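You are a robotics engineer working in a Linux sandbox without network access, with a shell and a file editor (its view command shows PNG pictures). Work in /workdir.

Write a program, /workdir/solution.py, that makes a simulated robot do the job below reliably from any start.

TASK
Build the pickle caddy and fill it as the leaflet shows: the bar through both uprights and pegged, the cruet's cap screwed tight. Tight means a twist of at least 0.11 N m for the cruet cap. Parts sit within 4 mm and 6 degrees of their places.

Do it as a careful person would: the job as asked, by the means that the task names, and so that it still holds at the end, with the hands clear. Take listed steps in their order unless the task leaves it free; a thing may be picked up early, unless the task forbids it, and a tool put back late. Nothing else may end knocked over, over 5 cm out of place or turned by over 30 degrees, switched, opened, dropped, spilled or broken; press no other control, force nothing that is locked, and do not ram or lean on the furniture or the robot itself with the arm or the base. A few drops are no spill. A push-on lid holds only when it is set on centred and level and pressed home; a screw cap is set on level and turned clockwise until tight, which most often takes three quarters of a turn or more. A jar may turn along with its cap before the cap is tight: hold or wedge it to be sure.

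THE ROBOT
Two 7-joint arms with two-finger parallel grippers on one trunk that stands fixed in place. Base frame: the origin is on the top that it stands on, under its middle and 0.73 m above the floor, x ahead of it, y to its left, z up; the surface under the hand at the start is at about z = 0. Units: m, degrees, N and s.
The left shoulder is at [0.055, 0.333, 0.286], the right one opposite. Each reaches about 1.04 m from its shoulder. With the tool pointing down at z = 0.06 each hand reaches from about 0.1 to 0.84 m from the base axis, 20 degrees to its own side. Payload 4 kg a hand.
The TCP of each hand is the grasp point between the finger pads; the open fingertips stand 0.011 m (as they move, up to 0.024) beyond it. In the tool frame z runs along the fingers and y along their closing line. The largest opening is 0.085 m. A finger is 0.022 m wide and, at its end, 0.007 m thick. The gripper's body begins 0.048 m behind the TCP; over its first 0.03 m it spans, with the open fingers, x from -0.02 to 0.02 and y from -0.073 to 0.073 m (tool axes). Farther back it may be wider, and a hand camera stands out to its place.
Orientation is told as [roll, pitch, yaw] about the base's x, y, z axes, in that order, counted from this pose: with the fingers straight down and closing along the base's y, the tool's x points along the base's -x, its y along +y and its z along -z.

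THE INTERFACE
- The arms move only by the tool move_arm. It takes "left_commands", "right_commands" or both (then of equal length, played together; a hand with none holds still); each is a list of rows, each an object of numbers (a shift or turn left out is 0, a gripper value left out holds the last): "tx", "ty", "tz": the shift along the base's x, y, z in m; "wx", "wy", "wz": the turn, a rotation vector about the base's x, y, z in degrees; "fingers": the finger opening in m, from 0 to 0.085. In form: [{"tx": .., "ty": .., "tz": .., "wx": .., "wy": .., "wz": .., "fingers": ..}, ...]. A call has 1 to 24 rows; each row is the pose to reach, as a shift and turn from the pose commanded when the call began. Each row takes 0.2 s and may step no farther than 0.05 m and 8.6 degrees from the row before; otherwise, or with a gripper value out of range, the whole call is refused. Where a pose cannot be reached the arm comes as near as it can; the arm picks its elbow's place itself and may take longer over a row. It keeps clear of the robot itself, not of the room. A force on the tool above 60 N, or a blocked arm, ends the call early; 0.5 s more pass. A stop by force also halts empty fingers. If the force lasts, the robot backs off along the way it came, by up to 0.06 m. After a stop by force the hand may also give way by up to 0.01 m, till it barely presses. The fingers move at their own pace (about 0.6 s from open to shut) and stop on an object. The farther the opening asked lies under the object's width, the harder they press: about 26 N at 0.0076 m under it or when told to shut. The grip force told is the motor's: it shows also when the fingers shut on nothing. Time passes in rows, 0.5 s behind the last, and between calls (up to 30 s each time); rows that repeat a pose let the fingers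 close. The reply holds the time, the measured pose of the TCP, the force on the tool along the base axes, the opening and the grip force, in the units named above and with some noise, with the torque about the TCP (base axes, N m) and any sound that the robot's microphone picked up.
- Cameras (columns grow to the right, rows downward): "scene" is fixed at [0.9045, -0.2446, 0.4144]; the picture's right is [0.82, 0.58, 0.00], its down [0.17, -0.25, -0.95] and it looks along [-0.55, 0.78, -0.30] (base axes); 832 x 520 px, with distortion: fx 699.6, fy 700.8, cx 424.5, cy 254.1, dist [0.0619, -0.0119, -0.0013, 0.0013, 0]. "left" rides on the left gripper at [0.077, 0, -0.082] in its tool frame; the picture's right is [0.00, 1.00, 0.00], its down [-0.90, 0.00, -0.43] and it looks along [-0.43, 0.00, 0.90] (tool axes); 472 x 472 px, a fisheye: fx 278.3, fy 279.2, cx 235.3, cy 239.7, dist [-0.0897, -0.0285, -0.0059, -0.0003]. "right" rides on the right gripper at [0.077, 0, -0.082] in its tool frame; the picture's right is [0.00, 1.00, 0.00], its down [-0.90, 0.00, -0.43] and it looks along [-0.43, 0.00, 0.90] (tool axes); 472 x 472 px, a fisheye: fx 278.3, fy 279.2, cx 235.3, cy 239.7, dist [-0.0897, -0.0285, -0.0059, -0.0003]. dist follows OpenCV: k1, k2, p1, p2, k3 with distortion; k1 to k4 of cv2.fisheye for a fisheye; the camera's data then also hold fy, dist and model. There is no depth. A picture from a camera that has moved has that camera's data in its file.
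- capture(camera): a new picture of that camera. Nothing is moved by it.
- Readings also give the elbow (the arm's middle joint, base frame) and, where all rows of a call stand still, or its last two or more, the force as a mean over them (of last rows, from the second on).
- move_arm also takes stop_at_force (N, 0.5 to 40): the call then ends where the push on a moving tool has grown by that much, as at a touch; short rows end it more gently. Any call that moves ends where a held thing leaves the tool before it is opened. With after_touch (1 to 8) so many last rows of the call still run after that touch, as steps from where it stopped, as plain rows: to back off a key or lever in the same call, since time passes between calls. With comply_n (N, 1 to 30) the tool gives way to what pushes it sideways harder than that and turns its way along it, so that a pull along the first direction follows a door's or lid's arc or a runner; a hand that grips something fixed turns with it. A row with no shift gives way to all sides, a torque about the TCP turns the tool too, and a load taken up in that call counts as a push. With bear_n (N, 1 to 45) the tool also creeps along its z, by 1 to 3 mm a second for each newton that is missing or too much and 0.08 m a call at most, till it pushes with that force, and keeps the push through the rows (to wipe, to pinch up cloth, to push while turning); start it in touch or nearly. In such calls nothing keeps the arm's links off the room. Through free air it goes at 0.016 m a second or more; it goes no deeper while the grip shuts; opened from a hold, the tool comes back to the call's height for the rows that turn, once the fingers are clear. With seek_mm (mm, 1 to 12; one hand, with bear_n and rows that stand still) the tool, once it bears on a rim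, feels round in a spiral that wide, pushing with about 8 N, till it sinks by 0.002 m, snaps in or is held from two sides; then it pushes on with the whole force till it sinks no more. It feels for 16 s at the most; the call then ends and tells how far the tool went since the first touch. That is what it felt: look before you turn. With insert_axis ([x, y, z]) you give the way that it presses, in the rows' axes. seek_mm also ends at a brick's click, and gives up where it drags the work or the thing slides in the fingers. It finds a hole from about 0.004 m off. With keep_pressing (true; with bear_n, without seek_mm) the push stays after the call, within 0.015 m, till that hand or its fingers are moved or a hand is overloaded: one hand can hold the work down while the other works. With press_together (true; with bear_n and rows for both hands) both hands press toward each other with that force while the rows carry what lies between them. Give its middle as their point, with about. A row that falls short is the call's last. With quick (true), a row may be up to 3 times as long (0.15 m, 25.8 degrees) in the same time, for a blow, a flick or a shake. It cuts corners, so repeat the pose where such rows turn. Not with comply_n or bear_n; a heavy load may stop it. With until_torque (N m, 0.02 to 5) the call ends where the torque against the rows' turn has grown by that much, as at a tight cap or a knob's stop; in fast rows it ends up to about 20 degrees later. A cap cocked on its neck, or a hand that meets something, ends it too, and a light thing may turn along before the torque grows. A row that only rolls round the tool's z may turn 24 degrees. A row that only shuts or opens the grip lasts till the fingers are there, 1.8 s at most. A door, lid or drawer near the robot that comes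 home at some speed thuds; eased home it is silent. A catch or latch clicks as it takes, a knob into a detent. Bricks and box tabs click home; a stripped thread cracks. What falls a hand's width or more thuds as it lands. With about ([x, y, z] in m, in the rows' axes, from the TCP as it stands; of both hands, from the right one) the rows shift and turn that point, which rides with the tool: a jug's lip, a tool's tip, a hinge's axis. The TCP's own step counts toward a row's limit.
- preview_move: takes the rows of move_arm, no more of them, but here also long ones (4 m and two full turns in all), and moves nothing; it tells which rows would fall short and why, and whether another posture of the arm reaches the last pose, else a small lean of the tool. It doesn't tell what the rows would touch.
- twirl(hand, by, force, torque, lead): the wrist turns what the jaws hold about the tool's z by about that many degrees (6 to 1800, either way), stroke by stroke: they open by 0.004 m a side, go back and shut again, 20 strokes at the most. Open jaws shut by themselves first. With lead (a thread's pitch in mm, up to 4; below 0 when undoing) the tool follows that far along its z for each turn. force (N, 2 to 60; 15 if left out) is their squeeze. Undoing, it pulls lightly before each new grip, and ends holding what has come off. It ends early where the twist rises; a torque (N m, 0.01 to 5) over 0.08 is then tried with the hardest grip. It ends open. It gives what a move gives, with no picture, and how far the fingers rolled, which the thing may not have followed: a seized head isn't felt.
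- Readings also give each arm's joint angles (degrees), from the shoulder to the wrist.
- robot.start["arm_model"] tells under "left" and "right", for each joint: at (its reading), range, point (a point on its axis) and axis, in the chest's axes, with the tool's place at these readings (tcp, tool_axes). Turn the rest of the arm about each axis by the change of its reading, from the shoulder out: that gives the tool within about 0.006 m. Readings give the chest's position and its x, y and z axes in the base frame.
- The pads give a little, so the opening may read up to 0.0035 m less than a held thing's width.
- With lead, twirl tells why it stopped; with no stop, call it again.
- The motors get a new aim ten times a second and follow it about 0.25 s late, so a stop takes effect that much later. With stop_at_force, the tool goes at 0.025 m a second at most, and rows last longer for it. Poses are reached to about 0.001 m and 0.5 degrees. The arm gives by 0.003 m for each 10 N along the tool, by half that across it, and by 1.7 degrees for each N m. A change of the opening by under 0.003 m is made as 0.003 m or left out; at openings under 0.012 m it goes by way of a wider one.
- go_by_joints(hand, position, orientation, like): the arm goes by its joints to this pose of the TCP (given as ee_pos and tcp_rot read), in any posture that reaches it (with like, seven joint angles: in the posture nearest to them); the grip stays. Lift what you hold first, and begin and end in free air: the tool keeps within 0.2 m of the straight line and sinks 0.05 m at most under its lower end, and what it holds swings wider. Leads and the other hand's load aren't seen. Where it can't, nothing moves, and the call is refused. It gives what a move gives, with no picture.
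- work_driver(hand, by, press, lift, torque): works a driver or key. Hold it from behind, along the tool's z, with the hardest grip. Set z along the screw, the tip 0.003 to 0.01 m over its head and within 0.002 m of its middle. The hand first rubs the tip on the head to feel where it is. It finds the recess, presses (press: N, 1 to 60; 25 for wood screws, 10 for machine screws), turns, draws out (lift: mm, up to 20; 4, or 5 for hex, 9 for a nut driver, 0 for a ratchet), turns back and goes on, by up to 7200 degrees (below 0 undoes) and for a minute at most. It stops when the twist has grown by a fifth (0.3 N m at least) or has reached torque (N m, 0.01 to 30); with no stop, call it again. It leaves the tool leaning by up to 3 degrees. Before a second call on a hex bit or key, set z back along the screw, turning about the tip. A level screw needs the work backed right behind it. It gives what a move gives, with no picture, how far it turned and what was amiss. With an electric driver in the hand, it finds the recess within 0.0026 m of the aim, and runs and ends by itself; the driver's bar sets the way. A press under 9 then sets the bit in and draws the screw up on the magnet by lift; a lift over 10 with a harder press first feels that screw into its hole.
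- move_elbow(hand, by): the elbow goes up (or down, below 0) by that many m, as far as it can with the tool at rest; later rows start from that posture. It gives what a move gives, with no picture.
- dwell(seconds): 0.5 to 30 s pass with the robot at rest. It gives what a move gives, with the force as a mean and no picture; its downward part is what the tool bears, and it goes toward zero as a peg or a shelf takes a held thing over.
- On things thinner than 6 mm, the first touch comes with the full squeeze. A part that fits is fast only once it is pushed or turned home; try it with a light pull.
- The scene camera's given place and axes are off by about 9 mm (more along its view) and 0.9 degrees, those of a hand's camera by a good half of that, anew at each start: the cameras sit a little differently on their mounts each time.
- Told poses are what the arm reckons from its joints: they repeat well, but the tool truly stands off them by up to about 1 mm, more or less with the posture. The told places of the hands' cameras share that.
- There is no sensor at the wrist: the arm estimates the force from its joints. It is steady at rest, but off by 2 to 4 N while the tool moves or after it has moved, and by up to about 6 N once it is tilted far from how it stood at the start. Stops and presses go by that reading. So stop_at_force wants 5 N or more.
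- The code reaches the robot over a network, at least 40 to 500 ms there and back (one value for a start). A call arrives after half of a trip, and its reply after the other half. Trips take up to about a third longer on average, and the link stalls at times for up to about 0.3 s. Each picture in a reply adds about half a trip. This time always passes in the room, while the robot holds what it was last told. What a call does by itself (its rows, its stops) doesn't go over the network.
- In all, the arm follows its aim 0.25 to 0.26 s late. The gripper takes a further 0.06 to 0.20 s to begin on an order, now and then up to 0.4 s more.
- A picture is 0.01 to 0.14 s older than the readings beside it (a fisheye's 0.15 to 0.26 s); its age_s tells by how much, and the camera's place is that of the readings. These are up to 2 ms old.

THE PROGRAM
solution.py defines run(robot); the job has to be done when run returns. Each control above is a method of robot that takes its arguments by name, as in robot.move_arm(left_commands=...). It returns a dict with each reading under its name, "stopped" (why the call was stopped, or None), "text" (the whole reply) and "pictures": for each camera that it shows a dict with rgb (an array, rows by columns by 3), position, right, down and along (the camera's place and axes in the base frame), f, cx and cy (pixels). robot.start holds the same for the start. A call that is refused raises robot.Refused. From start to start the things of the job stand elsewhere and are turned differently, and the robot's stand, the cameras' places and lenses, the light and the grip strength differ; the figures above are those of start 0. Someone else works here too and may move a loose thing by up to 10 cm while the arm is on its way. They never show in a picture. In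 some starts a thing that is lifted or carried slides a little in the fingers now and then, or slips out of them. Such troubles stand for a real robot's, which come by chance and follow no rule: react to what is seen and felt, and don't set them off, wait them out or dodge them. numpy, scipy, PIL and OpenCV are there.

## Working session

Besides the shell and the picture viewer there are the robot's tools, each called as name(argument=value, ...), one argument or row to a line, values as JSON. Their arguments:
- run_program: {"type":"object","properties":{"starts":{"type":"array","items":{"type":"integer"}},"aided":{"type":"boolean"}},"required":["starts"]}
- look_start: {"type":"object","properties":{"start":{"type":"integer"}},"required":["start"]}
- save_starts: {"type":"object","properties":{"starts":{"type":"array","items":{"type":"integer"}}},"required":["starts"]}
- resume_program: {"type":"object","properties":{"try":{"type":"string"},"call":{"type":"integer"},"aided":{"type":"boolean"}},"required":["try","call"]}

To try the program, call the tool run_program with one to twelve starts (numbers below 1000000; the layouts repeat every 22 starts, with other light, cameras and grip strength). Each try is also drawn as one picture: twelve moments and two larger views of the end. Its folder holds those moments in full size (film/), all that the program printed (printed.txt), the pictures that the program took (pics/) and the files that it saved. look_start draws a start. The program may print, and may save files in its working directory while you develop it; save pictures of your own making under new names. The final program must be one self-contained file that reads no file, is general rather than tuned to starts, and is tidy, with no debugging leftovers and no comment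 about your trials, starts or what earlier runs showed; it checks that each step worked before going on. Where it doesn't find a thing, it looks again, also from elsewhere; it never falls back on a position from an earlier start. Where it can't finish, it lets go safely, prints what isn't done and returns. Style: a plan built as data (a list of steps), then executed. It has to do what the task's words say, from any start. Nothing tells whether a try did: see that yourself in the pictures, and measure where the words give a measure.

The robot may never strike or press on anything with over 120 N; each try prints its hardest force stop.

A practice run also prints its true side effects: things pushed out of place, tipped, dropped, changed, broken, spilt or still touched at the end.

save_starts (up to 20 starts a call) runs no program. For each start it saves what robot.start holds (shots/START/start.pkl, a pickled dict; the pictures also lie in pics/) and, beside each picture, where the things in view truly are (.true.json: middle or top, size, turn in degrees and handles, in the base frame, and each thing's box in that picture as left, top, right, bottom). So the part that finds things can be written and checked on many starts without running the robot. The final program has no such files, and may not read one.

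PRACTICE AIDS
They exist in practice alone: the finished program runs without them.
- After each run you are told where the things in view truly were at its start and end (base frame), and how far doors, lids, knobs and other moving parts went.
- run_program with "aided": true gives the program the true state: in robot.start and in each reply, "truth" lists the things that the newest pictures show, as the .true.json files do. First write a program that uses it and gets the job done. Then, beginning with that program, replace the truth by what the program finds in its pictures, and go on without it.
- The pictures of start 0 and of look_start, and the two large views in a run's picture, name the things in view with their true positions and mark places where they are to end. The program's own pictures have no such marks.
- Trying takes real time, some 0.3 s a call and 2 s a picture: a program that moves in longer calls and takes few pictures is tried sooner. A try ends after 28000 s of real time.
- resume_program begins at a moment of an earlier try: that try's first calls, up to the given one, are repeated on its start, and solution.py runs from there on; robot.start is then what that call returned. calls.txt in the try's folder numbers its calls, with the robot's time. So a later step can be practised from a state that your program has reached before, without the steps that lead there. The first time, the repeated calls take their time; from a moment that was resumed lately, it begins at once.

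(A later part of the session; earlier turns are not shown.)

```bash
cd /workdir; ls; ls src dev; wc -l src/*.py; diff -r src dev/src_053 && echo same
```

```text
build.sh
dev
lg.sh
pics
runs
seg.sh
shots
solution.py
src
src_031
src_033
src_038
src_040
src_042
start0
tab.py
tab2.py
dev:
_res.py
a1.py
a2.py
calls.py
capexp.py
dragtest.py
drop.py
e1.py
e2.py
e3.py
e4.py
e5.py
e6.py
e7.py
e8.py
ehead.py
light.pkl
load.py
look459.py
m1.py
m2.py
m3.py
m4.py
mini.py
mkcap.py
mkloads.py
mkres.py
mkwedge.py
o.png
o63.png
pegdrop.py
pegdrop2.py
pegstrip.py
prev.py
rec.py
show.py
sl.py
slides.py
solution_042.py
src_046
src_053
stats.py
sub.py
t1.py
t10.py
t11.py
t12.py
t13.py
t14.py
t15.py
t16.py
t17.py
t18.py
t19.py
t2.py
t20.py
t21.py
t22.py
t23.py
t3.py
t30.py
t31.py
t32.py
t33.py
t34.py
t35.py
t36.py
t37.py
t38.py
t39.py
t4.py
t40.py
t41.py
t42.py
t43.py
t44.py
t45.py
t46.py
t47.py
t48.py
t49.py
t5.py
t50.py
t51.py
t52.py
t53.py
t54.py
t55.py
t56.py
t57.py
t58.py
t59.py
t5h.py
t60.py
t61.py
t62.py
t63.py
t64.py
t65.py
t66.py
t67.py
t68.py
t69.py
t7.py
t8.py
t9.py
tl.py
trace.py
v.py
v1.py
wedge.py
x1.py

src:
10_geometry.py
20_parts.py
30_views.py
35_fit.py
40_find.py
50_arm.py
55_plan.py
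58_hand.py
60_work.py
70_steps.py
   260 src/10_geometry.py
    94 src/20_parts.py
   134 src/30_views.py
   155 src/35_fit.py
   327 src/40_find.py
   109 src/50_arm.py
   304 src/55_plan.py
   148 src/58_hand.py
   393 src/60_work.py
   479 src/70_steps.py
  2403 total
same
```

```bash
cd /workdir; cat src/70_steps.py
```

```text
# ---------------------------------------------------------------- putting a part into its seat

HOVER = 8 * MM
NUDGES = np.array([(0, 0), (0, 0), (1.7, 0), (-1.7, 0), (0, 1.7), (0, -1.7), (3.4, 0), (-3.4, 0)]) * MM


@dataclass
class Step:
    """What is done with a part: its place (mm) on another part, how deep (mm) that lies, and the push home (N)."""
    action: callable
    part: str
    on: str
    place: tuple
    depth: float = 0.0
    push: float = 0.0

    def seat(self, worker):
        return worker.things[self.on].pose @ frame(np.multiply(self.place, MM))


def see_bar(worker, views, lengthwise):
    """Fits the bar, which lies loose in the windows and may have slid so far (mm) along them."""
    bar = worker.things["bar"]
    belief = Belief(bar.pose, (lengthwise, 1, 0.01), (0.01, 0.01, 0.3), bar.pose[:3, :3])
    fit(bar, views, belief, worker.others(bar), (5, 3, 2, 2))
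    worker.note_seat(bar)


def aim(worker, step):
    """After a fresh look: the tool's pose that has the load in its seat."""
    view = worker.look_at_base() if step.on in PARTS else worker.look()
    worker.check_load(view)
    if step.on == "bar":
        see_bar(worker, [view], 0.01)  # the peg hides the end of the bar, so only its sides tell
    return worker.tool_for(step.seat(worker))


def insert(worker, step):
    """Lowers the load into its seat; where it lands on the rim, it tries again a little to the side."""
    depth = step.depth * MM
    for ahead, aside in NUDGES:
        for _ in range(2):
            goal = aim(worker, step)
            offset = worker.arm.pose[:3, 3] - goal[:3, 3]
            if norm(offset[:2]) < 6 * MM and offset[2] > depth + 2 * MM:
                break
            worker.travel(shifted(goal, (depth + HOVER) * Z))
        goal = shifted(goal, ahead * np.cross(Z, goal[:3, 1]) + aside * goal[:3, 1])
        worker.move(shifted(goal, (depth + 3 * MM) * Z), 5 * MM, stop_at_force=TOUCH + 2)
        worker.move(shifted(goal, -2 * MM * Z), 2 * MM, stop_at_force=TOUCH)
        deep_enough = max((depth - worker.slide) / 2, 3 * MM)
        if deep_enough < worker.arm.pose[2, 3] - goal[2, 3] < depth - 3 * MM:
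            worker.move(shifted(goal, -2 * MM * Z), 2 * MM, stop_at_force=TOUCH)
        if worker.arm.pose[2, 3] - goal[2, 3] < deep_enough:
            return
        worker.move(shifted(goal, (depth + HOVER) * Z), 10 * MM)
    raise Trouble(f"the {step.part} did not go into its seat")


def lies_at(thing, pose):
    """Whether the thing is at the pose, or a little deeper, as a cap is that has been turned."""
    seated = thing.at(aligned(thing, pose))
    offset, angle = thing.centre - seated.centre, gap_between(seated.pose, thing.pose)[1]
    return norm(offset[:2]) < 3 * MM and -9 * MM < offset[2] < 3 * MM and angle < 5 * DEG


def is_seated(worker, step, views):
    """Whether the views show the part in its seat."""
    thing = worker.things[step.part]
    thing.pose = aligned(thing, step.seat(worker))
    seen = thing.at(thing.pose)
    score = fit(seen, views, Belief(thing.pose, (0.5, 0.5, 0.5), (0.5, 0.5, 0.5)), worker.others(thing))
    return score >= 0.33 and lies_at(seen, thing.pose)


def check_seat(worker, step):
    """Makes sure that the part is in its seat; in doubt it looks from other sides."""
    thing = worker.things[step.part]
    worker.seats.pop(step.part, None)
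    if not (is_seated(worker, step, [worker.look_at_base()]) or is_seated(worker, step, worker.look_at(thing))):
        raise Trouble(f"the {thing.name} does not sit in its seat")
    worker.note_seat(thing)


def bring(worker, step, views):
    worker.fetch(worker.things[step.part], views, step.seat(worker), step.depth * MM + SAG)
    insert(worker, step)
    if step.push:
        worker.press(step.push, [worker.arm.pose] * 4)
    worker.ease_off()
    worker.let_go()


def stand_in_rack(worker, thing, rack, views):
    """Stands a part that has fallen over in its rack again. A peg's is square, so the handier way round will do."""
    def ways_in(pose):
        rests = itertools.islice(worker.better_rests(thing), 12)
        return sum(bool(find_hold(thing.at(rest), [pose], worker.others(thing), GRIPS[PEG])) for rest in rests)

    if thing.solid is PEG:
        pose = worker.things[rack].pose
        worker.things[rack].pose = max((pose, pose @ frame(rotation=turn(90 * DEG * Z))), key=ways_in)
    bring(worker, Step(bring, thing.name, rack, (0, 0, 0), depth=16), views)


def put_in(worker, step):
    """Puts the part into its seat."""
    views, rack = worker.inspect(step.part), f"rack of {step.part}"
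    thing = worker.things[step.part]
    if lies_at(thing, step.seat(worker)):
        worker.note_seat(thing)
        return
    if rack in worker.things and tilt_of(thing.pose) > 45 * DEG:
        stand_in_rack(worker, thing, rack, views)
        views = worker.inspect(step.part)
    bring(worker, step, views)
    check_seat(worker, step)


# ---------------------------------------------------------------- screwing the cap on

THREAD_LENGTH, THREAD_PITCH = 6.5 * MM, 3 * MM
CAP_GRIP = Grip((0, 0, 9), 5, 32)
TIGHT = 0.125
PAD_HOLD = 0.6  # the push, as a share of the squeeze, that the pads pass on without sliding
WEDGES = np.radians([8, 8, 8, 8, 12, 12, 12, 12])


def wedged(worker, tool, wedge):
    """The pose of a tool that holds the cap, once it has leant the cruet outward in its well by that angle."""
    return turned(tool, turn(-wedge * worker.base.pose[:3, 0]), worker.things["cruet"].pose[:3, 3] + 9 * MM * Z)


def free_stroke(worker, cap_pose):
    """The tool's pose on the cap from which it can turn farthest clockwise, and how far."""
    def cost_of(tool):
        return strain(tool) if gaps(hand_points(tool, 42 * MM), others).min() > 3 * MM else np.inf

    others = [thing for thing in worker.things.values() if thing.name not in ("cap", "cruet")]
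    step, tools = 5, [frame(cap_pose[:3, 3]) @ CAP_GRIP.tool(-spin, 0) for spin in range(0, 360, 5)]
    costs = [max(cost_of(tool), cost_of(wedged(worker, tool, WEDGES.max()))) for tool in tools]
    offers = [(np.roll(costs, -first)[:count + 1].max() - count / 2, first, count)
              for first in range(len(tools)) for count in range(6, 19)]
    cost, first, count = min(offers)
    if cost == np.inf:
        raise Trouble("there is no room to turn the cap")
    return tools[first], count * step * DEG


def turn_cap(worker, start, angle, push, wedge=0.0):
    """One stroke: takes the cap, bears on it and turns it clockwise; gives the twist that it bore at the end.

    Bearing down keeps the cruet from turning along, and leaning it by the wedge jams it in its well.
    """
    arm, cap = worker.arm, worker.things["cap"]

    def grasp():
        return frame(carry(cap.pose, CAP_GRIP.tool(0, 0)[:3, 3]), start[:3, :3])

    worker.move(grasp(), 10 * MM)
    if not worker.see_base([worker.look()]):
        worker.find_base()
        worker.travel(backed(grasp(), 35 * MM))
    worker.move(grasp(), 10 * MM)
    worker.close_on(cap, CAP_GRIP)
    worker.note_seat(cap)
    if wedge:
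        push = float(np.clip(PAD_HOLD * arm.squeeze, push, 2 * push))
    worker.move(shifted(wedged(worker, arm.pose, wedge), -0.3 * MM * push * Z))
    worker.press(push, [arm.pose] * 2 + line(arm.pose, arm.pose @ frame(rotation=turn(angle * Z))))
    loaded = arm.torque[2]
    worker.ease_off()
    twist = loaded - arm.torque[2]
    if wedge:
        worker.move(wedged(worker, arm.pose, -wedge))
    worker.let_go(0)
    return twist


def right_cruet(worker, step):
    """Takes the cruet, which leans in its well, by its cap and stands it straight."""
    views, cap = worker.inspect(step.part), worker.things[step.part]
    seated, foot = cap.at(aligned(cap, step.seat(worker))), worker.things[step.on].pose[:3, 3]
    off_neck = abs(norm(cap.centre - foot) - norm(seated.centre - foot))
    if off_neck > 8 * MM or angle_between(cap.centre - foot, Z) > 30 * DEG:
        raise Trouble("the cap is no longer on the cruet")
    worker.note_seat(seated)
    hold = find_hold(cap, [seated.pose], worker.others(cap), [CAP_GRIP], worker.failed_takes)
    if not hold:
        raise Trouble("the cruet leans where it cannot be reached")
    worker.take(cap, hold, views)
    worker.note_seat(seated)
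    worker.move(turned(worker.arm.pose, swing(cap.centre - foot, Z), foot), 3 * MM)
    worker.press(9, [worker.arm.pose] * 4)
    worker.ease_off()
    worker.let_go()


def check_cap(worker, step):
    try:
        check_seat(worker, step)
    except Trouble:
        right_cruet(worker, step)
        check_seat(worker, step)


def screw_on(worker, step):
    """Sets the cap on, runs it down its thread, and tightens it till three strokes have met the full twist."""
    def risen(rise):
        return replace(step, place=np.add(step.place, max(rise, 0) / MM * Z))

    def note_cap(rise):
        worker.things[step.part].pose = risen(rise).seat(worker)
        worker.note_seat(worker.things[step.part])

    def known_rise():
        return (worker.base.pose @ worker.seats[step.part] - step.seat(worker))[2, 3]

    if step.part in worker.seats:
        check_cap(worker, risen(known_rise()))
    else:
        put_in(worker, replace(risen(THREAD_LENGTH), push=TOUCH))
    rise, twists = known_rise(), []
    start, angle = free_stroke(worker, step.seat(worker))
    worker.travel(backed(start, 40 * MM), 42 * MM)
    while rise > 0.7 * MM:
        turn_cap(worker, start, angle, 9)
        rise -= THREAD_PITCH * angle / (2 * np.pi)
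        note_cap(rise)
    for wedge in WEDGES:
        twists.append(turn_cap(worker, start, min(angle, 45 * DEG), step.push, wedge))
        note_cap(0)
        if sum(twist >= TIGHT for twist in twists) == 3:
            break
    worker.move(backed(worker.arm.pose, APPROACH), 15 * MM)
    check_cap(worker, step)
    if max(twists) < TIGHT:
        print("not done: the cap is screwed down, but was not felt to be tight")


# ---------------------------------------------------------------- threading the bar

BAR_END, OUTER_FACE, INNER_FACE = 125 * MM, 93 * MM, 83 * MM
BALANCED = BAR_END - SLOT_X * MM
BAR_GRIP = Grip((24, 0, 0), 5, 16, (180,))
HALF_TURN = frame(rotation=turn(np.pi * Z))
WINDOW_NUDGES = np.array([(0, 0), (0, 0), (0, 2.5), (0, -2.5), (2, 0), (-2, 0), (0, 5), (2, 2.5), (-2, 2.5)]) * MM


def window_line(worker, direction):
    """The pose midway between the two windows whose x runs through them, about in that direction."""
    middle = worker.base.pose @ frame((6 + WINDOW_Z) * MM * Z)
    return middle if middle[:3, 0] @ direction > 0 else middle @ HALF_TURN


def bar_with_tip_at(worker, direction, tip):
    return window_line(worker, direction) @ frame((tip - BAR_END) * X)


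def tip_place(worker, direction):
    """How far along the line of the windows the bar's leading end is."""
    return local(window_line(worker, direction), worker.things["bar"].centre)[0] + BAR_END


def see_sag(worker, view):
    """Fits the held bar with leeway to have sunk and tipped a little in the fingers."""
    bar = worker.load
    pinch = carry(bar.pose, np.multiply(worker.grip.point, MM))
    belief = Belief(bar.pose, (1, 1, 1.5), (0.03, 1.5, 0.1), bar.pose[:3, :3], pinch)
    fit(bar, [view], belief, worker.others(bar), (5, 3, 2, 2))
    worker.in_hand = inverse(view.tool) @ bar.pose


def enter_window(worker, direction, face):
    """Pushes the bar's tip into the window in that face; where it butts, it looks closer and tries a little off."""
    for butted, (aside, up) in enumerate(WINDOW_NUDGES):
        view = worker.look()
        worker.see_base([view])
        worker.check_load(view)
        if butted:
            see_sag(worker, view)
        pivot = window_line(worker, direction) @ frame((face - 2 * SLOT_X * MM) * X)
        nudge = swing(pivot[:3, 0], pivot[:3, :3] @ (2 * SLOT_X * MM, aside, up))
        bars = [bar_with_tip_at(worker, direction, face + depth * MM) for depth in (-6, -3, 16)]
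        before, near, within = (worker.tool_for(turned(bar, nudge, pivot[:3, 3])) for bar in bars)
        worker.move(before, 10 * MM)
        worker.move(near)
        worker.move(within, 2 * MM, stop_at_force=6)
        worker.see_base([worker.look()])
        if tip_place(worker, direction) > face + 12.5 * MM:
            worker.note_seat(worker.load)
            return True
        worker.move(shifted(worker.arm.pose, -14 * MM * pivot[:3, 0]), 4 * MM)
    return False


def slide_bar(worker, direction, tip):
    """Slides the bar along the windows till its tip is there."""
    for _ in range(3):
        goal = worker.tool_for(bar_with_tip_at(worker, direction, tip))
        worker.move(goal, 5 * MM, stop_at_force=9)
        worker.see_base([worker.look()])
        if abs(tip_place(worker, direction) - tip) < 1.2 * MM:
            return


def rest_bar(worker):
    """Leaves the bar lying on the sills."""
    bar = worker.load
    worker.move(shifted(worker.arm.pose, -0.5 * MM * Z))
    worker.note_seat(bar)
    worker.let_go()


def ways_to_thread(worker, pose):
    """The ways to bring the bar from that pose to a window: the hold, the bar's pose for it and the direction."""
    bar, ways = worker.things["bar"], []
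    others = worker.others(bar)
    for lying, direction in itertools.product((pose, pose @ HALF_TURN), np.outer((1, -1), worker.base.pose[:3, 0])):
        entry = bar_with_tip_at(worker, direction, -OUTER_FACE - 8 * MM)
        room = gaps(carry(entry @ frame(-10 * MM * X), BAR.skin), others).min()
        hold = room > 8 * MM and find_hold(bar.at(lying), [entry], others, [BAR_GRIP], worker.failed_takes, 32)
        if hold and strain(shifted(hold.leave, 135 * MM * direction)) < np.inf:
            ways.append((hold, lying, direction))
    return sorted(ways, key=lambda way: way[0].cost)


def start_bar(worker):
    """Takes the bar from the table and pushes it through the first window till it balances there."""
    for _ in range(3):
        views, bar = worker.inspect("bar"), worker.things["bar"]
        ways = ways_to_thread(worker, bar.pose)
        if ways:
            break
        worker.set_right(bar, views, lambda pose: ways_to_thread(worker, pose))
    else:
        raise Trouble("there is no way to bring the bar to a window")
    hold, bar.pose, direction = ways[0]
    worker.take(bar, hold, views)
    worker.carry_to(hold.leave)
    worker.look_at_base()
    worker.travel(worker.tool_for(bar_with_tip_at(worker, direction, -OUTER_FACE - 8 * MM)))
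    if not enter_window(worker, direction, -OUTER_FACE):
        raise Trouble("the bar does not go into the first window")
    slide_bar(worker, direction, BALANCED)
    rest_bar(worker)


def find_resting_bar(worker):
    """Fits the bar in the windows, where it may have tipped either way and slid along; gives the views."""
    bar = worker.things["bar"]
    views = worker.look_at(bar)
    worker.see_base(views)
    windows, others = aligned(bar, window_line(worker, X)), worker.others(bar)

    def trial(slid, pitch):
        along, leeway = local(windows, bar.centre)[0] + slid * MM, 2 if pitch else 0.01
        sill, resting = carry(windows, np.sign(along) * SLOT_X * MM * X), windows @ frame((along, 0, -0.5 * MM))
        seen = bar.at(turned(resting, turn(pitch * DEG * resting[:3, 1]), sill))
        belief = Belief(seen.pose, (3, 0.2, 0.01), (0.01, leeway, 3), seen.pose[:3, :3], sill)
        score = fit(seen, views, belief, others, (9, 6, 4, 2.5, 2))
        return score - 0.03 * leeway - 0.1 * bool(slid) - 0.15 * wrong_marks(seen, views, others), seen.pose

    score, pose = best(trial(slid, pitch) for slid in range(-42, 43, 7) for pitch in (0, -5, 5))
    if score < 0.35:
        del worker.seats["bar"]
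        raise Trouble("the bar is no longer in the window")
    bar.pose = pose
    worker.note_seat(bar)
    return views


def centre_bar(worker, views):
    """Takes the bar between the uprights and slides it on through the second window to the middle."""
    bar = worker.things["bar"]
    direction = worker.base.centre - bar.centre
    direction, goal = window_line(worker, direction)[:3, 0], aligned(bar, window_line(worker, direction))
    along = local(bar.pose, (bar.centre + goal[:3, 3]) / 2)[0] / MM
    grips = [Grip((along, 0, 0), 5, 16, (0,)), Grip((-along, 0, 0), 5, 16, (180,))]
    hold = find_hold(bar, [goal], worker.others(bar), grips, worker.failed_takes, 20)
    if not hold:
        raise Trouble("the bar cannot be reached between the uprights")
    worker.take(bar, hold, views)
    worker.note_seat(bar)
    through = tip_place(worker, direction) > OUTER_FACE
    if not through:
        worker.move(worker.tool_for(bar_with_tip_at(worker, direction, tip_place(worker, direction))), 3 * MM)
        slide_bar(worker, direction, INNER_FACE - 8 * MM)
        through = enter_window(worker, direction, INNER_FACE)
    slide_bar(worker, direction, BAR_END if through else BALANCED)
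    rest_bar(worker)


def thread_bar(worker, step):
    if step.part not in worker.seats:
        start_bar(worker)
    for _ in range(5):
        views, bar, seat = find_resting_bar(worker), worker.things[step.part], step.seat(worker)
        if norm(bar.centre - seat[:3, 3]) < 2 * MM:
            bar.pose = aligned(bar.at(seat), bar.pose)
            worker.note_seat(bar)
            return
        centre_bar(worker, views)
    raise Trouble("the bar does not come to the middle")


def put_peg_in(worker, step):
    """Looks closely at the end of the bar, which has to stand out far enough, and puts the peg into the hole there."""
    for _ in range(3):
        views = worker.look_at(Thing("peg", PEG, pose=step.seat(worker)))
        worker.see_base(views)
        see_bar(worker, views, 3)
        if abs(worker.seats["bar"][0, 3]) < 2.8 * MM:
            break
        centre_bar(worker, views)
    put_in(worker, step)


# ---------------------------------------------------------------- the job, in the leaflet's order

PLAN = [
    Step(put_in, "upright 1", "base", (-SLOT_X, 0, 6), depth=18, push=14),
    Step(put_in, "upright 2", "base", (SLOT_X, 0, 6), depth=18, push=14),
    Step(put_in, "white crock", "base", (*WELLS["white crock"][:2], 6), depth=18, push=10),
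    Step(put_in, "blue crock", "base", (*WELLS["blue crock"][:2], 6), depth=18, push=10),
    Step(put_in, "white lid", "white crock", (0, 0, 46), depth=6, push=30),
    Step(put_in, "blue lid", "blue crock", (0, 0, 46), depth=6, push=30),
    Step(put_in, "cruet", "base", (*WELLS["cruet"][:2], 6), depth=18, push=10),
    Step(screw_on, "cap", "cruet", (0, 0, 62), depth=5.5, push=13),
    Step(put_in, "shaker", "base", (*WELLS["shaker"][:2], 6), depth=18, push=10),
    Step(thread_bar, "bar", "base", (0, 0, 130)),
    Step(put_peg_in, "peg 1", "bar", (-PEG_X, 0, -14), depth=22),
    Step(put_peg_in, "peg 2", "bar", (PEG_X, 0, -14), depth=22),
]


def carry_out(worker, step, tries=8):
    """Does one step, starting it afresh after a trouble; tells whether it is done."""
    worker.failed_takes.clear()
    for attempt in range(tries):
        try:
            if attempt:
                worker.recover()
            worker.find_strays()
            step.action(worker, step)
            return True
        except (Trouble, worker.robot.Refused) as trouble:
            print(f"{step.part}: {trouble}")
    return False


def review(worker):
    """Looks the caddy over; gives the steps whose parts have left their seats. A part vouches for what it sits on."""
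    views, undone, vouched = worker.find_base(), [], {step.on for step in PLAN}
    for step in (step for step in PLAN if step.part not in vouched):
        if not (is_seated(worker, step, views) or is_seated(worker, step, worker.look_at(worker.things[step.part]))):
            del worker.seats[step.part]
            undone.append(step)
    return undone


def run(robot):
    worker, to_do = Worker(robot), list(PLAN)
    try:
        worker.survey()
        for _ in range(2):
            while to_do and carry_out(worker, to_do[0]):
                to_do.pop(0)
            if to_do:
                break
            to_do = review(worker)
            if not to_do:
                break
    except (Trouble, robot.Refused) as trouble:
        print(trouble)
    worker.withdraw()
    print("not done: " + ", ".join(step.part for step in to_do) if to_do else "the caddy is built and filled")
```

```bash
cd /workdir; cat src/60_work.py
```

```text
# ---------------------------------------------------------------- looking, taking and leaving

WORK_AREA = np.array([[0.03, 0.06], [0.68, 1.24]])
SURVEY = [frame((x, y, z), tool_axes(yaw * DEG, lean * DEG * X)) for x, y, z, yaw, lean in (
    (0.30, 0.85, 0.28, -10, 0), (0.33, 0.62, 0.28, -20, 0), (0.33, 0.40, 0.28, -90, 0),
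    (0.34, 0.22, 0.28, -110, 0), (0.37, 0.40, 0.28, -180, 0), (0.36, 0.64, 0.28, -180, 0),
    (0.34, 0.86, 0.28, -180, 0), (0.28, 0.95, 0.26, -260, 15))]
SEARCH_ORDER = ("upright 1", "upright 2", "bar", "shaker", "cruet", "blue lid", "blue crock", "white crock",
                "white lid", "cap", "peg 1", "peg 2")
GLIMPSED, SEEN, WELL_SEEN = 0.2, 0.42, 0.62
HELPER_PARKED = frame((0.40, 0.22, 0.33), tool_axes(0))
HELPER_POSTURE = [18, 7, 0, 95, 0, 78, 162]
CRAMPED, HELPER_REACH = 0.135, 0.79


def overlooks(point):
    """Tool poses from which the camera looks down on the point from three sides."""
    turns = [tool_axes(heading(point - SHOULDER) - np.pi + roll * DEG) for roll in (-110, -5, 100)]
    return [frame(point - 0.05 * axes[:, 0] + 0.22 * Z, axes) for axes in turns]


class Worker(Hand):
    """The left hand with its camera, what it knows of the room, and the right hand as its helper."""

    def __init__(self, robot):
        super().__init__(robot, "left")
        self.robot, self.mount, self.helper = robot, Mount(), Hand(robot, "right")
        self.things = {"table": Thing("table", TABLE, pose=frame(2 * X)),
                       "column": Thing("column", COLUMN, pose=frame(SHOULDER * (1, 1, 0))),
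                       "right column": Thing("column", COLUMN, pose=frame(SHOULDER * (1, -1, 0)))}
        self.strays, self.failed_takes = set(), []

    @property
    def base(self):
        return self.things["base"]

    def note_seat(self, thing):
        """Remembers where the thing sits on the base, so that it moves along with the base."""
        self.seats[thing.name] = inverse(self.base.pose) @ thing.pose

    def note_rack(self, thing):
        """Remembers the rack that the thing stands in, if it does."""
        if thing.solid in RACKS and tilt_of(thing.pose) < 10 * DEG and thing.pose[2, 3] < BOARD_TOP + 3 * MM:
            place = frame((*thing.pose[:2, 3], BOARD_TOP), turn(heading(thing.pose[:3, 0]) * Z))
            self.things[f"rack of {thing.name}"] = Thing("rack", RACKS[thing.solid], pose=place)

    # ---- looking

    def look(self):
        """Takes a picture, and notes which loose parts it does not show where they were."""
        self.arm.rest()
        self.follow()
        picture = self.robot.capture(camera="left")["pictures"]["left"]
        view = View(picture, self.arm.pose, self.arm.opening, self.mount)
        loose = [thing for thing in self.others(self.load) if thing.name in set(SEARCH_ORDER) - set(self.seats)]
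        self.strays.update(thing.name for thing in loose if missing(thing, view, self.others(thing)))
        return view

    def look_from(self, tools):
        views = []
        for tool in tools:
            self.travel(tool)
            views.append(self.look())
        return views

    def look_at(self, thing):
        return self.look_from(viewpoints(thing, self.others(thing), self.arm.opening, self.arm.pose))

    def area(self, around=None, reach=140 * MM):
        """The part of the table that is worth searching, all of it or about a point."""
        area = np.minimum(WORK_AREA, (self.things["table"].pose[0, 3], np.inf))
        return area if around is None else np.clip(around[:2] + [[-reach], [reach]], *area)

    def find(self, thing, views, enough, count=3):
        """Searches the table for the thing and keeps its pose if it fits well enough."""
        results = search(thing, views, self.others(thing), self.area(), count)
        if not results or results[0][0] < enough:
            return False
        thing.pose = results[0][1]
        self.things[thing.name] = thing
        return True

    def learn_mount(self, base, views):
        """Fits the base and the camera's mount together, from several first guesses; tells whether they fit."""
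        def trial(x, y):
            seen, self.mount.offset = base.at(base.pose), frame((x * MM, y * MM, 0))
            score = fit(seen, views, at_rest(seen), (), (14, 10, 7, 5, 3, 2, 2), self.mount)
            return score, seen.pose, self.mount.offset

        score, base.pose, self.mount.offset = best(trial(x, y) for x in (0, -8, 8) for y in (0, -8, 8))
        return score >= SEEN

    def survey(self):
        """Looks over the table, learns how the camera sits, and finds the board and the parts."""
        self.helper.move(HELPER_PARKED)
        self.arm.set_opening(WIDE_OPEN)
        views = self.look_from(SURVEY)
        board, base = Thing("board", BOARD, "black"), Thing("base", *PARTS["base"])
        if not self.find(board, views, 0.05, 1):
            raise Trouble("the board is not to be seen")
        for rough in guesses(base, views, board.centre[:2] + np.outer((-1, 1), BOARD.high[:2]), [board], 3):
            base.pose, self.mount.offset = rough, frame()
            base.pose = match(base, views, [board])[1]
            close = self.look_from(overlooks(base.centre))
            if self.learn_mount(base, close):
                break
        else:
            raise Trouble("the base is not to be seen")
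        base.pose, self.things["base"] = match(base, close, [board])[1], base
        views += close
        board.pose = match(board, views, [base])[1]
        self.things["table"].pose = frame(table_edge(views, board) * X)
        self.things["leaflet"] = Thing("leaflet", LEAFLET_STAND, pose=leaflet_pose(views, board))
        for name in SEARCH_ORDER:
            self.find(Thing(name, *PARTS[name]), views, GLIMPSED)
        for solid in RACKS:  # of two like parts, each goes to the end of the base that is nearer to it
            twins = [thing for thing in self.things.values() if thing.solid is solid]
            poses = sorted((twin.pose for twin in twins), key=lambda pose: local(base.pose, pose[:3, 3])[0])
            for twin, pose in zip(twins, poses):
                twin.pose = pose
                self.note_rack(twin)
        fit(base, views, at_rest(base), self.others(base), (4, 3, 2, 2), self.mount)

    def locate(self, thing, views):
        """Fits the thing in close views: where it was believed to be, or else nearby."""
        def likelier(plain, odd):
            """An odd pose has to differ from a plain one, and to fit much better."""
            skin = thing.solid.skin
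            apart = norm(carry(aligned(thing.at(plain[1]), odd[1]), skin) - carry(plain[1], skin)).max()
            return odd if apart > 2.5 * MM and odd[0] > max(plain[0] + 0.15, SEEN) else plain

        def distance(pose):
            return norm(thing.at(pose).centre - thing.centre)

        others, loose = self.others(thing), thing.at(thing.pose)
        loose_score = fit(loose, views, Belief(thing.pose, (4, 4, 4), (6, 6, 6)), others)
        loose_score -= 0.25 * wrong_marks(loose, views, others)
        score, pose = likelier(match(thing, views, others), (loose_score, loose.pose))
        if score < WELL_SEEN:
            results = [(score, pose)] + search(thing, views, others, self.area(thing.centre), 2, True)
            if norm(thing.centre - self.base.centre) < 0.25:
                results += search_base(thing, views, others, self.base)
            score, pose = max(results, key=lambda found: found[0] - 0.7 * distance(found[1]))
        if score < WELL_SEEN:
            score, pose = likelier((score, pose), tumbled(thing.at(pose), views, others))
        if score >= GLIMPSED:
            thing.pose = pose
        return score

    def likely_poses(self, thing):
        """Where to look for the thing: where it is believed to be, then where a search of the whole table points."""
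        if thing.pose is not None:
            yield thing.pose
        self.travel(SURVEY[0], WIDE_OPEN)
        views, others = self.look_from(SURVEY), self.others(thing)
        results = search(thing, views, others, self.area(), 5)
        if thing.solid is PEG and "bar" in self.seats:
            results.append(search_bar(thing, views, others, self.things["bar"]))
        yield from (pose for score, pose in sorted(results, key=lambda result: -result[0])[:3] if score >= GLIMPSED)

    def inspect(self, name):
        """Finds a part from close by; gives the views."""
        thing = self.things.get(name) or Thing(name, *PARTS[name])
        for pose in self.likely_poses(thing):
            thing.pose, self.things[name] = pose, thing
            for _ in range(2):
                believed, views = thing.centre, self.look_at(thing)
                if views and self.locate(thing, views) >= SEEN and norm(thing.centre - believed) < 40 * MM:
                    self.strays.discard(name)
                    return views
        raise Trouble(f"the {name} is not to be seen")

    def find_strays(self):
        """Looks for the parts that have left their places, so that the hand keeps clear of them."""
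        for name in sorted(self.strays - set(self.seats)):
            thing = self.things[name]
            views = self.look_at(thing)
            if views:
                self.locate(thing, views)
        self.strays.clear()

    def see_base(self, views):
        """Fits the base anew, and with it all that has been put into it; tells whether it was seen."""
        base, others = self.base, self.others(self.base)

        def trial(shift, yaw):
            thing = base.at(shifted(turned(base.pose, turn(yaw * DEG * Z), base.centre), shift))
            return fit(thing, views, at_rest(thing), others, (7, 4, 2.5, 2)), thing.pose

        score, pose = trial(0, 0)
        if score < 0.72:
            nearby = [trial(8 * MM * level(way), yaw) for way in spread(0, 2 * np.pi, 61 * DEG) for yaw in (-3, 3)]
            nearby += [trial(way * along * MM * base.pose[:3, 0], 0) for along in range(8, 48, 7) for way in (-1, 1)]
            score, pose = best([(score, pose)] + nearby)
        if score >= 0.45:
            self.move_base(pose)
        return score >= 0.45

    def move_base(self, pose):
        self.base.pose = pose
        for name, seat in self.seats.items():
            if self.things[name] is not self.load:
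                self.things[name].pose = pose @ seat

    def find_base(self):
        """Rises and looks down on the base, searching round about if it has gone; gives the views."""
        base = self.base
        self.move(shifted(self.arm.pose, max(0.24 - self.arm.pose[2, 3], 0) * Z), 25 * MM)
        views = self.look_from(overlooks(base.centre))
        if not self.see_base(views):
            others = [other for other in self.others(base) if other.name not in self.seats]
            for _, pose in search(base, views, others, self.area(base.centre, 250 * MM), 1):
                self.move_base(aligned(base, pose))
            if not self.see_base(views):
                raise Trouble("the base is not to be seen")
        return views

    def look_at_base(self):
        """A view that shows the base: from where the hand is, or else from above."""
        view = self.look()
        return view if self.see_base([view]) else self.find_base()[-1]

    def see_load(self, view):
        """Fits the load in the fingers; tells whether it was seen there. If not, it is taken to hang far down."""
        load, others, closing = self.load, self.others(self.load), view.tool[:3, 1]
        taken, across = view.tool @ self.as_taken, unit(np.cross(closing, Z))
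        pinch = carry(taken, np.multiply(self.grip.point, MM))
        axes = np.column_stack([across, closing, np.cross(across, closing)])

        def trial(slide, swung):
            thing = load.at(shifted(turned(taken, turn(swung * DEG * closing), pinch), -slide * MM * Z))
            swings = swung or (slide and load.solid is BAR)
            shifts, turns = (0.03, 1, 3) if slide else (1, 1, 0.03), (0.03, 3 if swings else 0.03, 0.1)
            belief = Belief(thing.pose, shifts, turns, axes, pinch)
            return fit(thing, [view], belief, others, (5, 3, 2, 2)) - 0.1 * bool(slide) - 0.2 * bool(swung), thing.pose

        results = [trial(0, 0)]
        if best(results)[0] < 0.6:
            results += [trial(slide, 0) for slide in (3, 7, 11, 15, 19, 24)]
        if best(results)[0] < 0.35:
            results += [trial(slide, swung) for slide in (0, 4, 10) for swung in (-6, 6, -14, 14)]
        score, pose = best(results)
        seen = score > 0.25 or load.solid.round
        load.pose = pose if seen else shifted(taken, -35 * MM * Z)
        self.in_hand = inverse(view.tool) @ load.pose
        return seen

    def check_load(self, view):
        if not self.see_load(view):
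            raise Trouble(f"the {self.load.name} hangs askew in the fingers")

    # ---- taking and leaving

    def take(self, thing, hold, views):
        """Grips the thing as the hold says, after a last look from just above it."""
        on_thing, others, seen = inverse(thing.pose) @ hold.take, self.others(thing), thing.at(thing.pose)
        self.failed_takes.append(hold.take)
        self.travel(backed(hold.take, APPROACH), hold.grip.opening)
        view = self.look()
        score = fit(seen, [view], at_rest(thing), others)
        if score < 0.25 or norm(np.cross(seen.centre - thing.centre, unit(view.eye - thing.centre))) > 3 * MM:
            self.failed_takes.pop()
            raise Trouble(f"the {thing.name} is no longer where it was")
        fit(thing, views + [view], at_rest(thing), others, (3, 2, 2))
        self.note_rack(thing)
        self.come_down(thing, thing.pose @ on_thing)
        self.close_on(thing, hold.grip)
        self.failed_takes.pop()

    def free_spots(self, thing, reach):
        """Spots on the board, within that reach of the right shoulder, with room for the thing; the handiest first."""
        board, half_width, offers = self.things["board"], min(thing.solid.high[:2].max(), 40 * MM), []
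        others = [other for other in self.others(thing) if other.solid not in (BOARD, TABLE)]
        for x, y in itertools.product(spread(-0.12, 0.11, 20 * MM), spread(-0.33, 0.33, 20 * MM)):
            spot = carry(board.pose, np.array([x, y, BOARD_TOP]))
            room = gaps(spot + np.outer((15, 50, 100), Z) * MM, others, 0.1).min() - half_width
            cost = strain(frame(spot + 50 * MM * Z, tool_axes(heading(spot - SHOULDER) - np.pi)))
            if room > 15 * MM and cost < np.inf and norm(spot[:2] - SHOULDER[:2] * (1, -1)) < reach:
                offers.append((2 * cost - 30 * min(room, 60 * MM) + 2 * norm(spot - thing.centre), spot))
        spots, (count, spacing) = [], (16, 35 * MM) if thing.solid is UPRIGHT else (5, 70 * MM)
        for _, spot in sorted(offers, key=lambda offer: offer[0]):
            if len(spots) < count and all(norm(spot - other) > spacing for other in spots):
                spots.append(spot)
        return spots

    def better_rests(self, thing, reach=np.inf):
        """Poses on the board from which the thing is easier to take, the best kind first."""
        solid, spots = thing.solid, self.free_spots(thing, reach)
        if solid.round:
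            leaning = [[turn(tilt * DEG * level(way * DEG)) for way in range(45, 360, 90)] for tilt in (25, 38, 45)]
            lying = [swing(Z, level(way * DEG)) for way in (-135, -90, 180, -45, 135, 0)]
            kinds = [[np.eye(3)], *leaning, lying] if solid in (LID, CAP) else [[np.eye(3)], lying]
        else:
            face = thing.pose[:3, 2 if solid is BAR else 0]
            flat = swing(face, np.copysign(1, face[2]) * Z) @ thing.pose[:3, :3]
            kinds = [[turn(yaw * Z) @ flat for yaw in np.radians([90, -90, 180, 0, 45, -45, 135, -135])]]
        board = self.things["board"]
        others = [other for other in self.others(thing) if other.solid not in (BOARD, TABLE)]
        for rotations, spot in itertools.product(kinds, spots):
            for pose in settled(solid, np.array(rotations), spot, [board]):
                if gaps(carry(pose, solid.skin), others).min() > 12 * MM:
                    yield pose

    def put_down(self, goal):
        self.see_load(self.look())
        super().put_down(goal)

    def get_help(self, thing, shallower=0.0):
        """Has the right hand bring the thing into the open, with grips so much (mm) shallower; tells if it could."""
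        helper = self.helper
        helper.things = {name: other.at(mirrored(other.pose)) for name, other in self.things.items()}
        twin = helper.things[thing.name]
        goals = map(mirrored, self.better_rests(thing, HELPER_REACH))
        grips = [replace(grip, depth=grip.depth - shallower) for grip in GRIPS[thing.solid]]
        hold = find_hold(twin, goals, helper.others(twin), grips, self.failed_takes)
        if not hold:
            return False
        self.travel(SURVEY[0])
        helper.arm.take_posture(HELPER_PARKED, HELPER_POSTURE)
        self.failed_takes.append(hold.take)
        del helper.things["column"]  # it cannot be passed over, and the robot keeps the hand off it anyway
        try:
            helper.travel(backed(hold.take, APPROACH), hold.grip.opening)
            helper.arm.raise_elbow()
            helper.come_down(twin, hold.take)
            helper.close_on(twin, hold.grip)
            helper.carry_to(shifted(hold.leave, 25 * MM * Z))
            helper.put_down(hold.goal)
            self.failed_takes.pop()
        finally:
            helper.withdraw()
            helper.travel(HELPER_PARKED)
            thing.pose = mirrored(twin.pose)
        return True

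    def drag(self, thing):
        """Bears on the thing with the shut fingers and drags it into the open; tells if it could."""
        found = find_drag(thing, self.others(thing))
        if not found:
            return False
        tool, shift = found
        self.travel(backed(tool, APPROACH), SHUT)
        self.come_down(thing, backed(tool, 8 * MM))
        self.move(shifted(tool, -4 * MM * Z), 2 * MM, stop_at_force=TOUCH)
        self.press(TOUCH, [self.arm.pose] * 2 + line(self.arm.pose, shifted(self.arm.pose, shift), 2.5 * MM))
        self.move(backed(self.arm.pose, APPROACH), 15 * MM)
        thing.pose = shifted(thing.pose, shift)
        return True

    def set_right(self, thing, views, leads_on):
        """Takes a thing that lies awkwardly and sets it down in a pose that leads on, or at least in another."""
        def differs(pose):
            shift, angle = thing.at(pose).centre - thing.centre, angle_between(pose[:3, 2], thing.pose[:3, 2])
            return norm(shift) > 60 * MM or angle > 60 * DEG

        cramped = norm((thing.centre - SHOULDER)[:2]) < CRAMPED
        if cramped and len(self.failed_takes) < 2 and self.get_help(thing):
            return
        rests = list(self.better_rests(thing))
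        goals = itertools.chain(filter(leads_on, rests), filter(differs, rests))
        hold = find_hold(thing, goals, self.others(thing), GRIPS[thing.solid], self.failed_takes)
        if hold:
            self.take(thing, hold, views)
            self.carry_to(shifted(hold.leave, 25 * MM * Z))
            self.put_down(hold.goal)
        elif not (self.get_help(thing) or self.get_help(thing, 2.5) or self.drag(thing)):
            raise Trouble(f"the {thing.name} cannot be reached")

    def fetch(self, thing, views, goal, above):
        """Brings the part to that height above the goal. A round part is first stood up."""
        grips = GRIPS[thing.solid]

        def leads_on(pose):
            if thing.solid in (LID, CAP) or (thing.solid.round and tilt_of(pose) < DEG):
                return True
            target = frame((*thing.at(pose).centre[:2], BOARD_TOP)) if thing.solid.round else goal
            return find_hold(thing.at(pose), [target], self.others(thing), grips)

        for _ in range(4):
            hold, others = None, self.others(thing)
            if not thing.solid.round:
                hold = find_hold(thing, [goal], others, grips, self.failed_takes)
            elif tilt_of(thing.pose) < 2 * DEG:
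                hold = find_hold(thing, [goal], others, grips[:1], self.failed_takes, 0 if thing.solid is CAP else 20)
            if hold:
                self.take(thing, hold, views)
                self.carry_to(shifted(hold.leave, above * Z))
                return
            self.set_right(thing, views, leads_on)
            views = self.inspect(thing.name)
        raise Trouble(f"the {thing.name} could not be set right")
```

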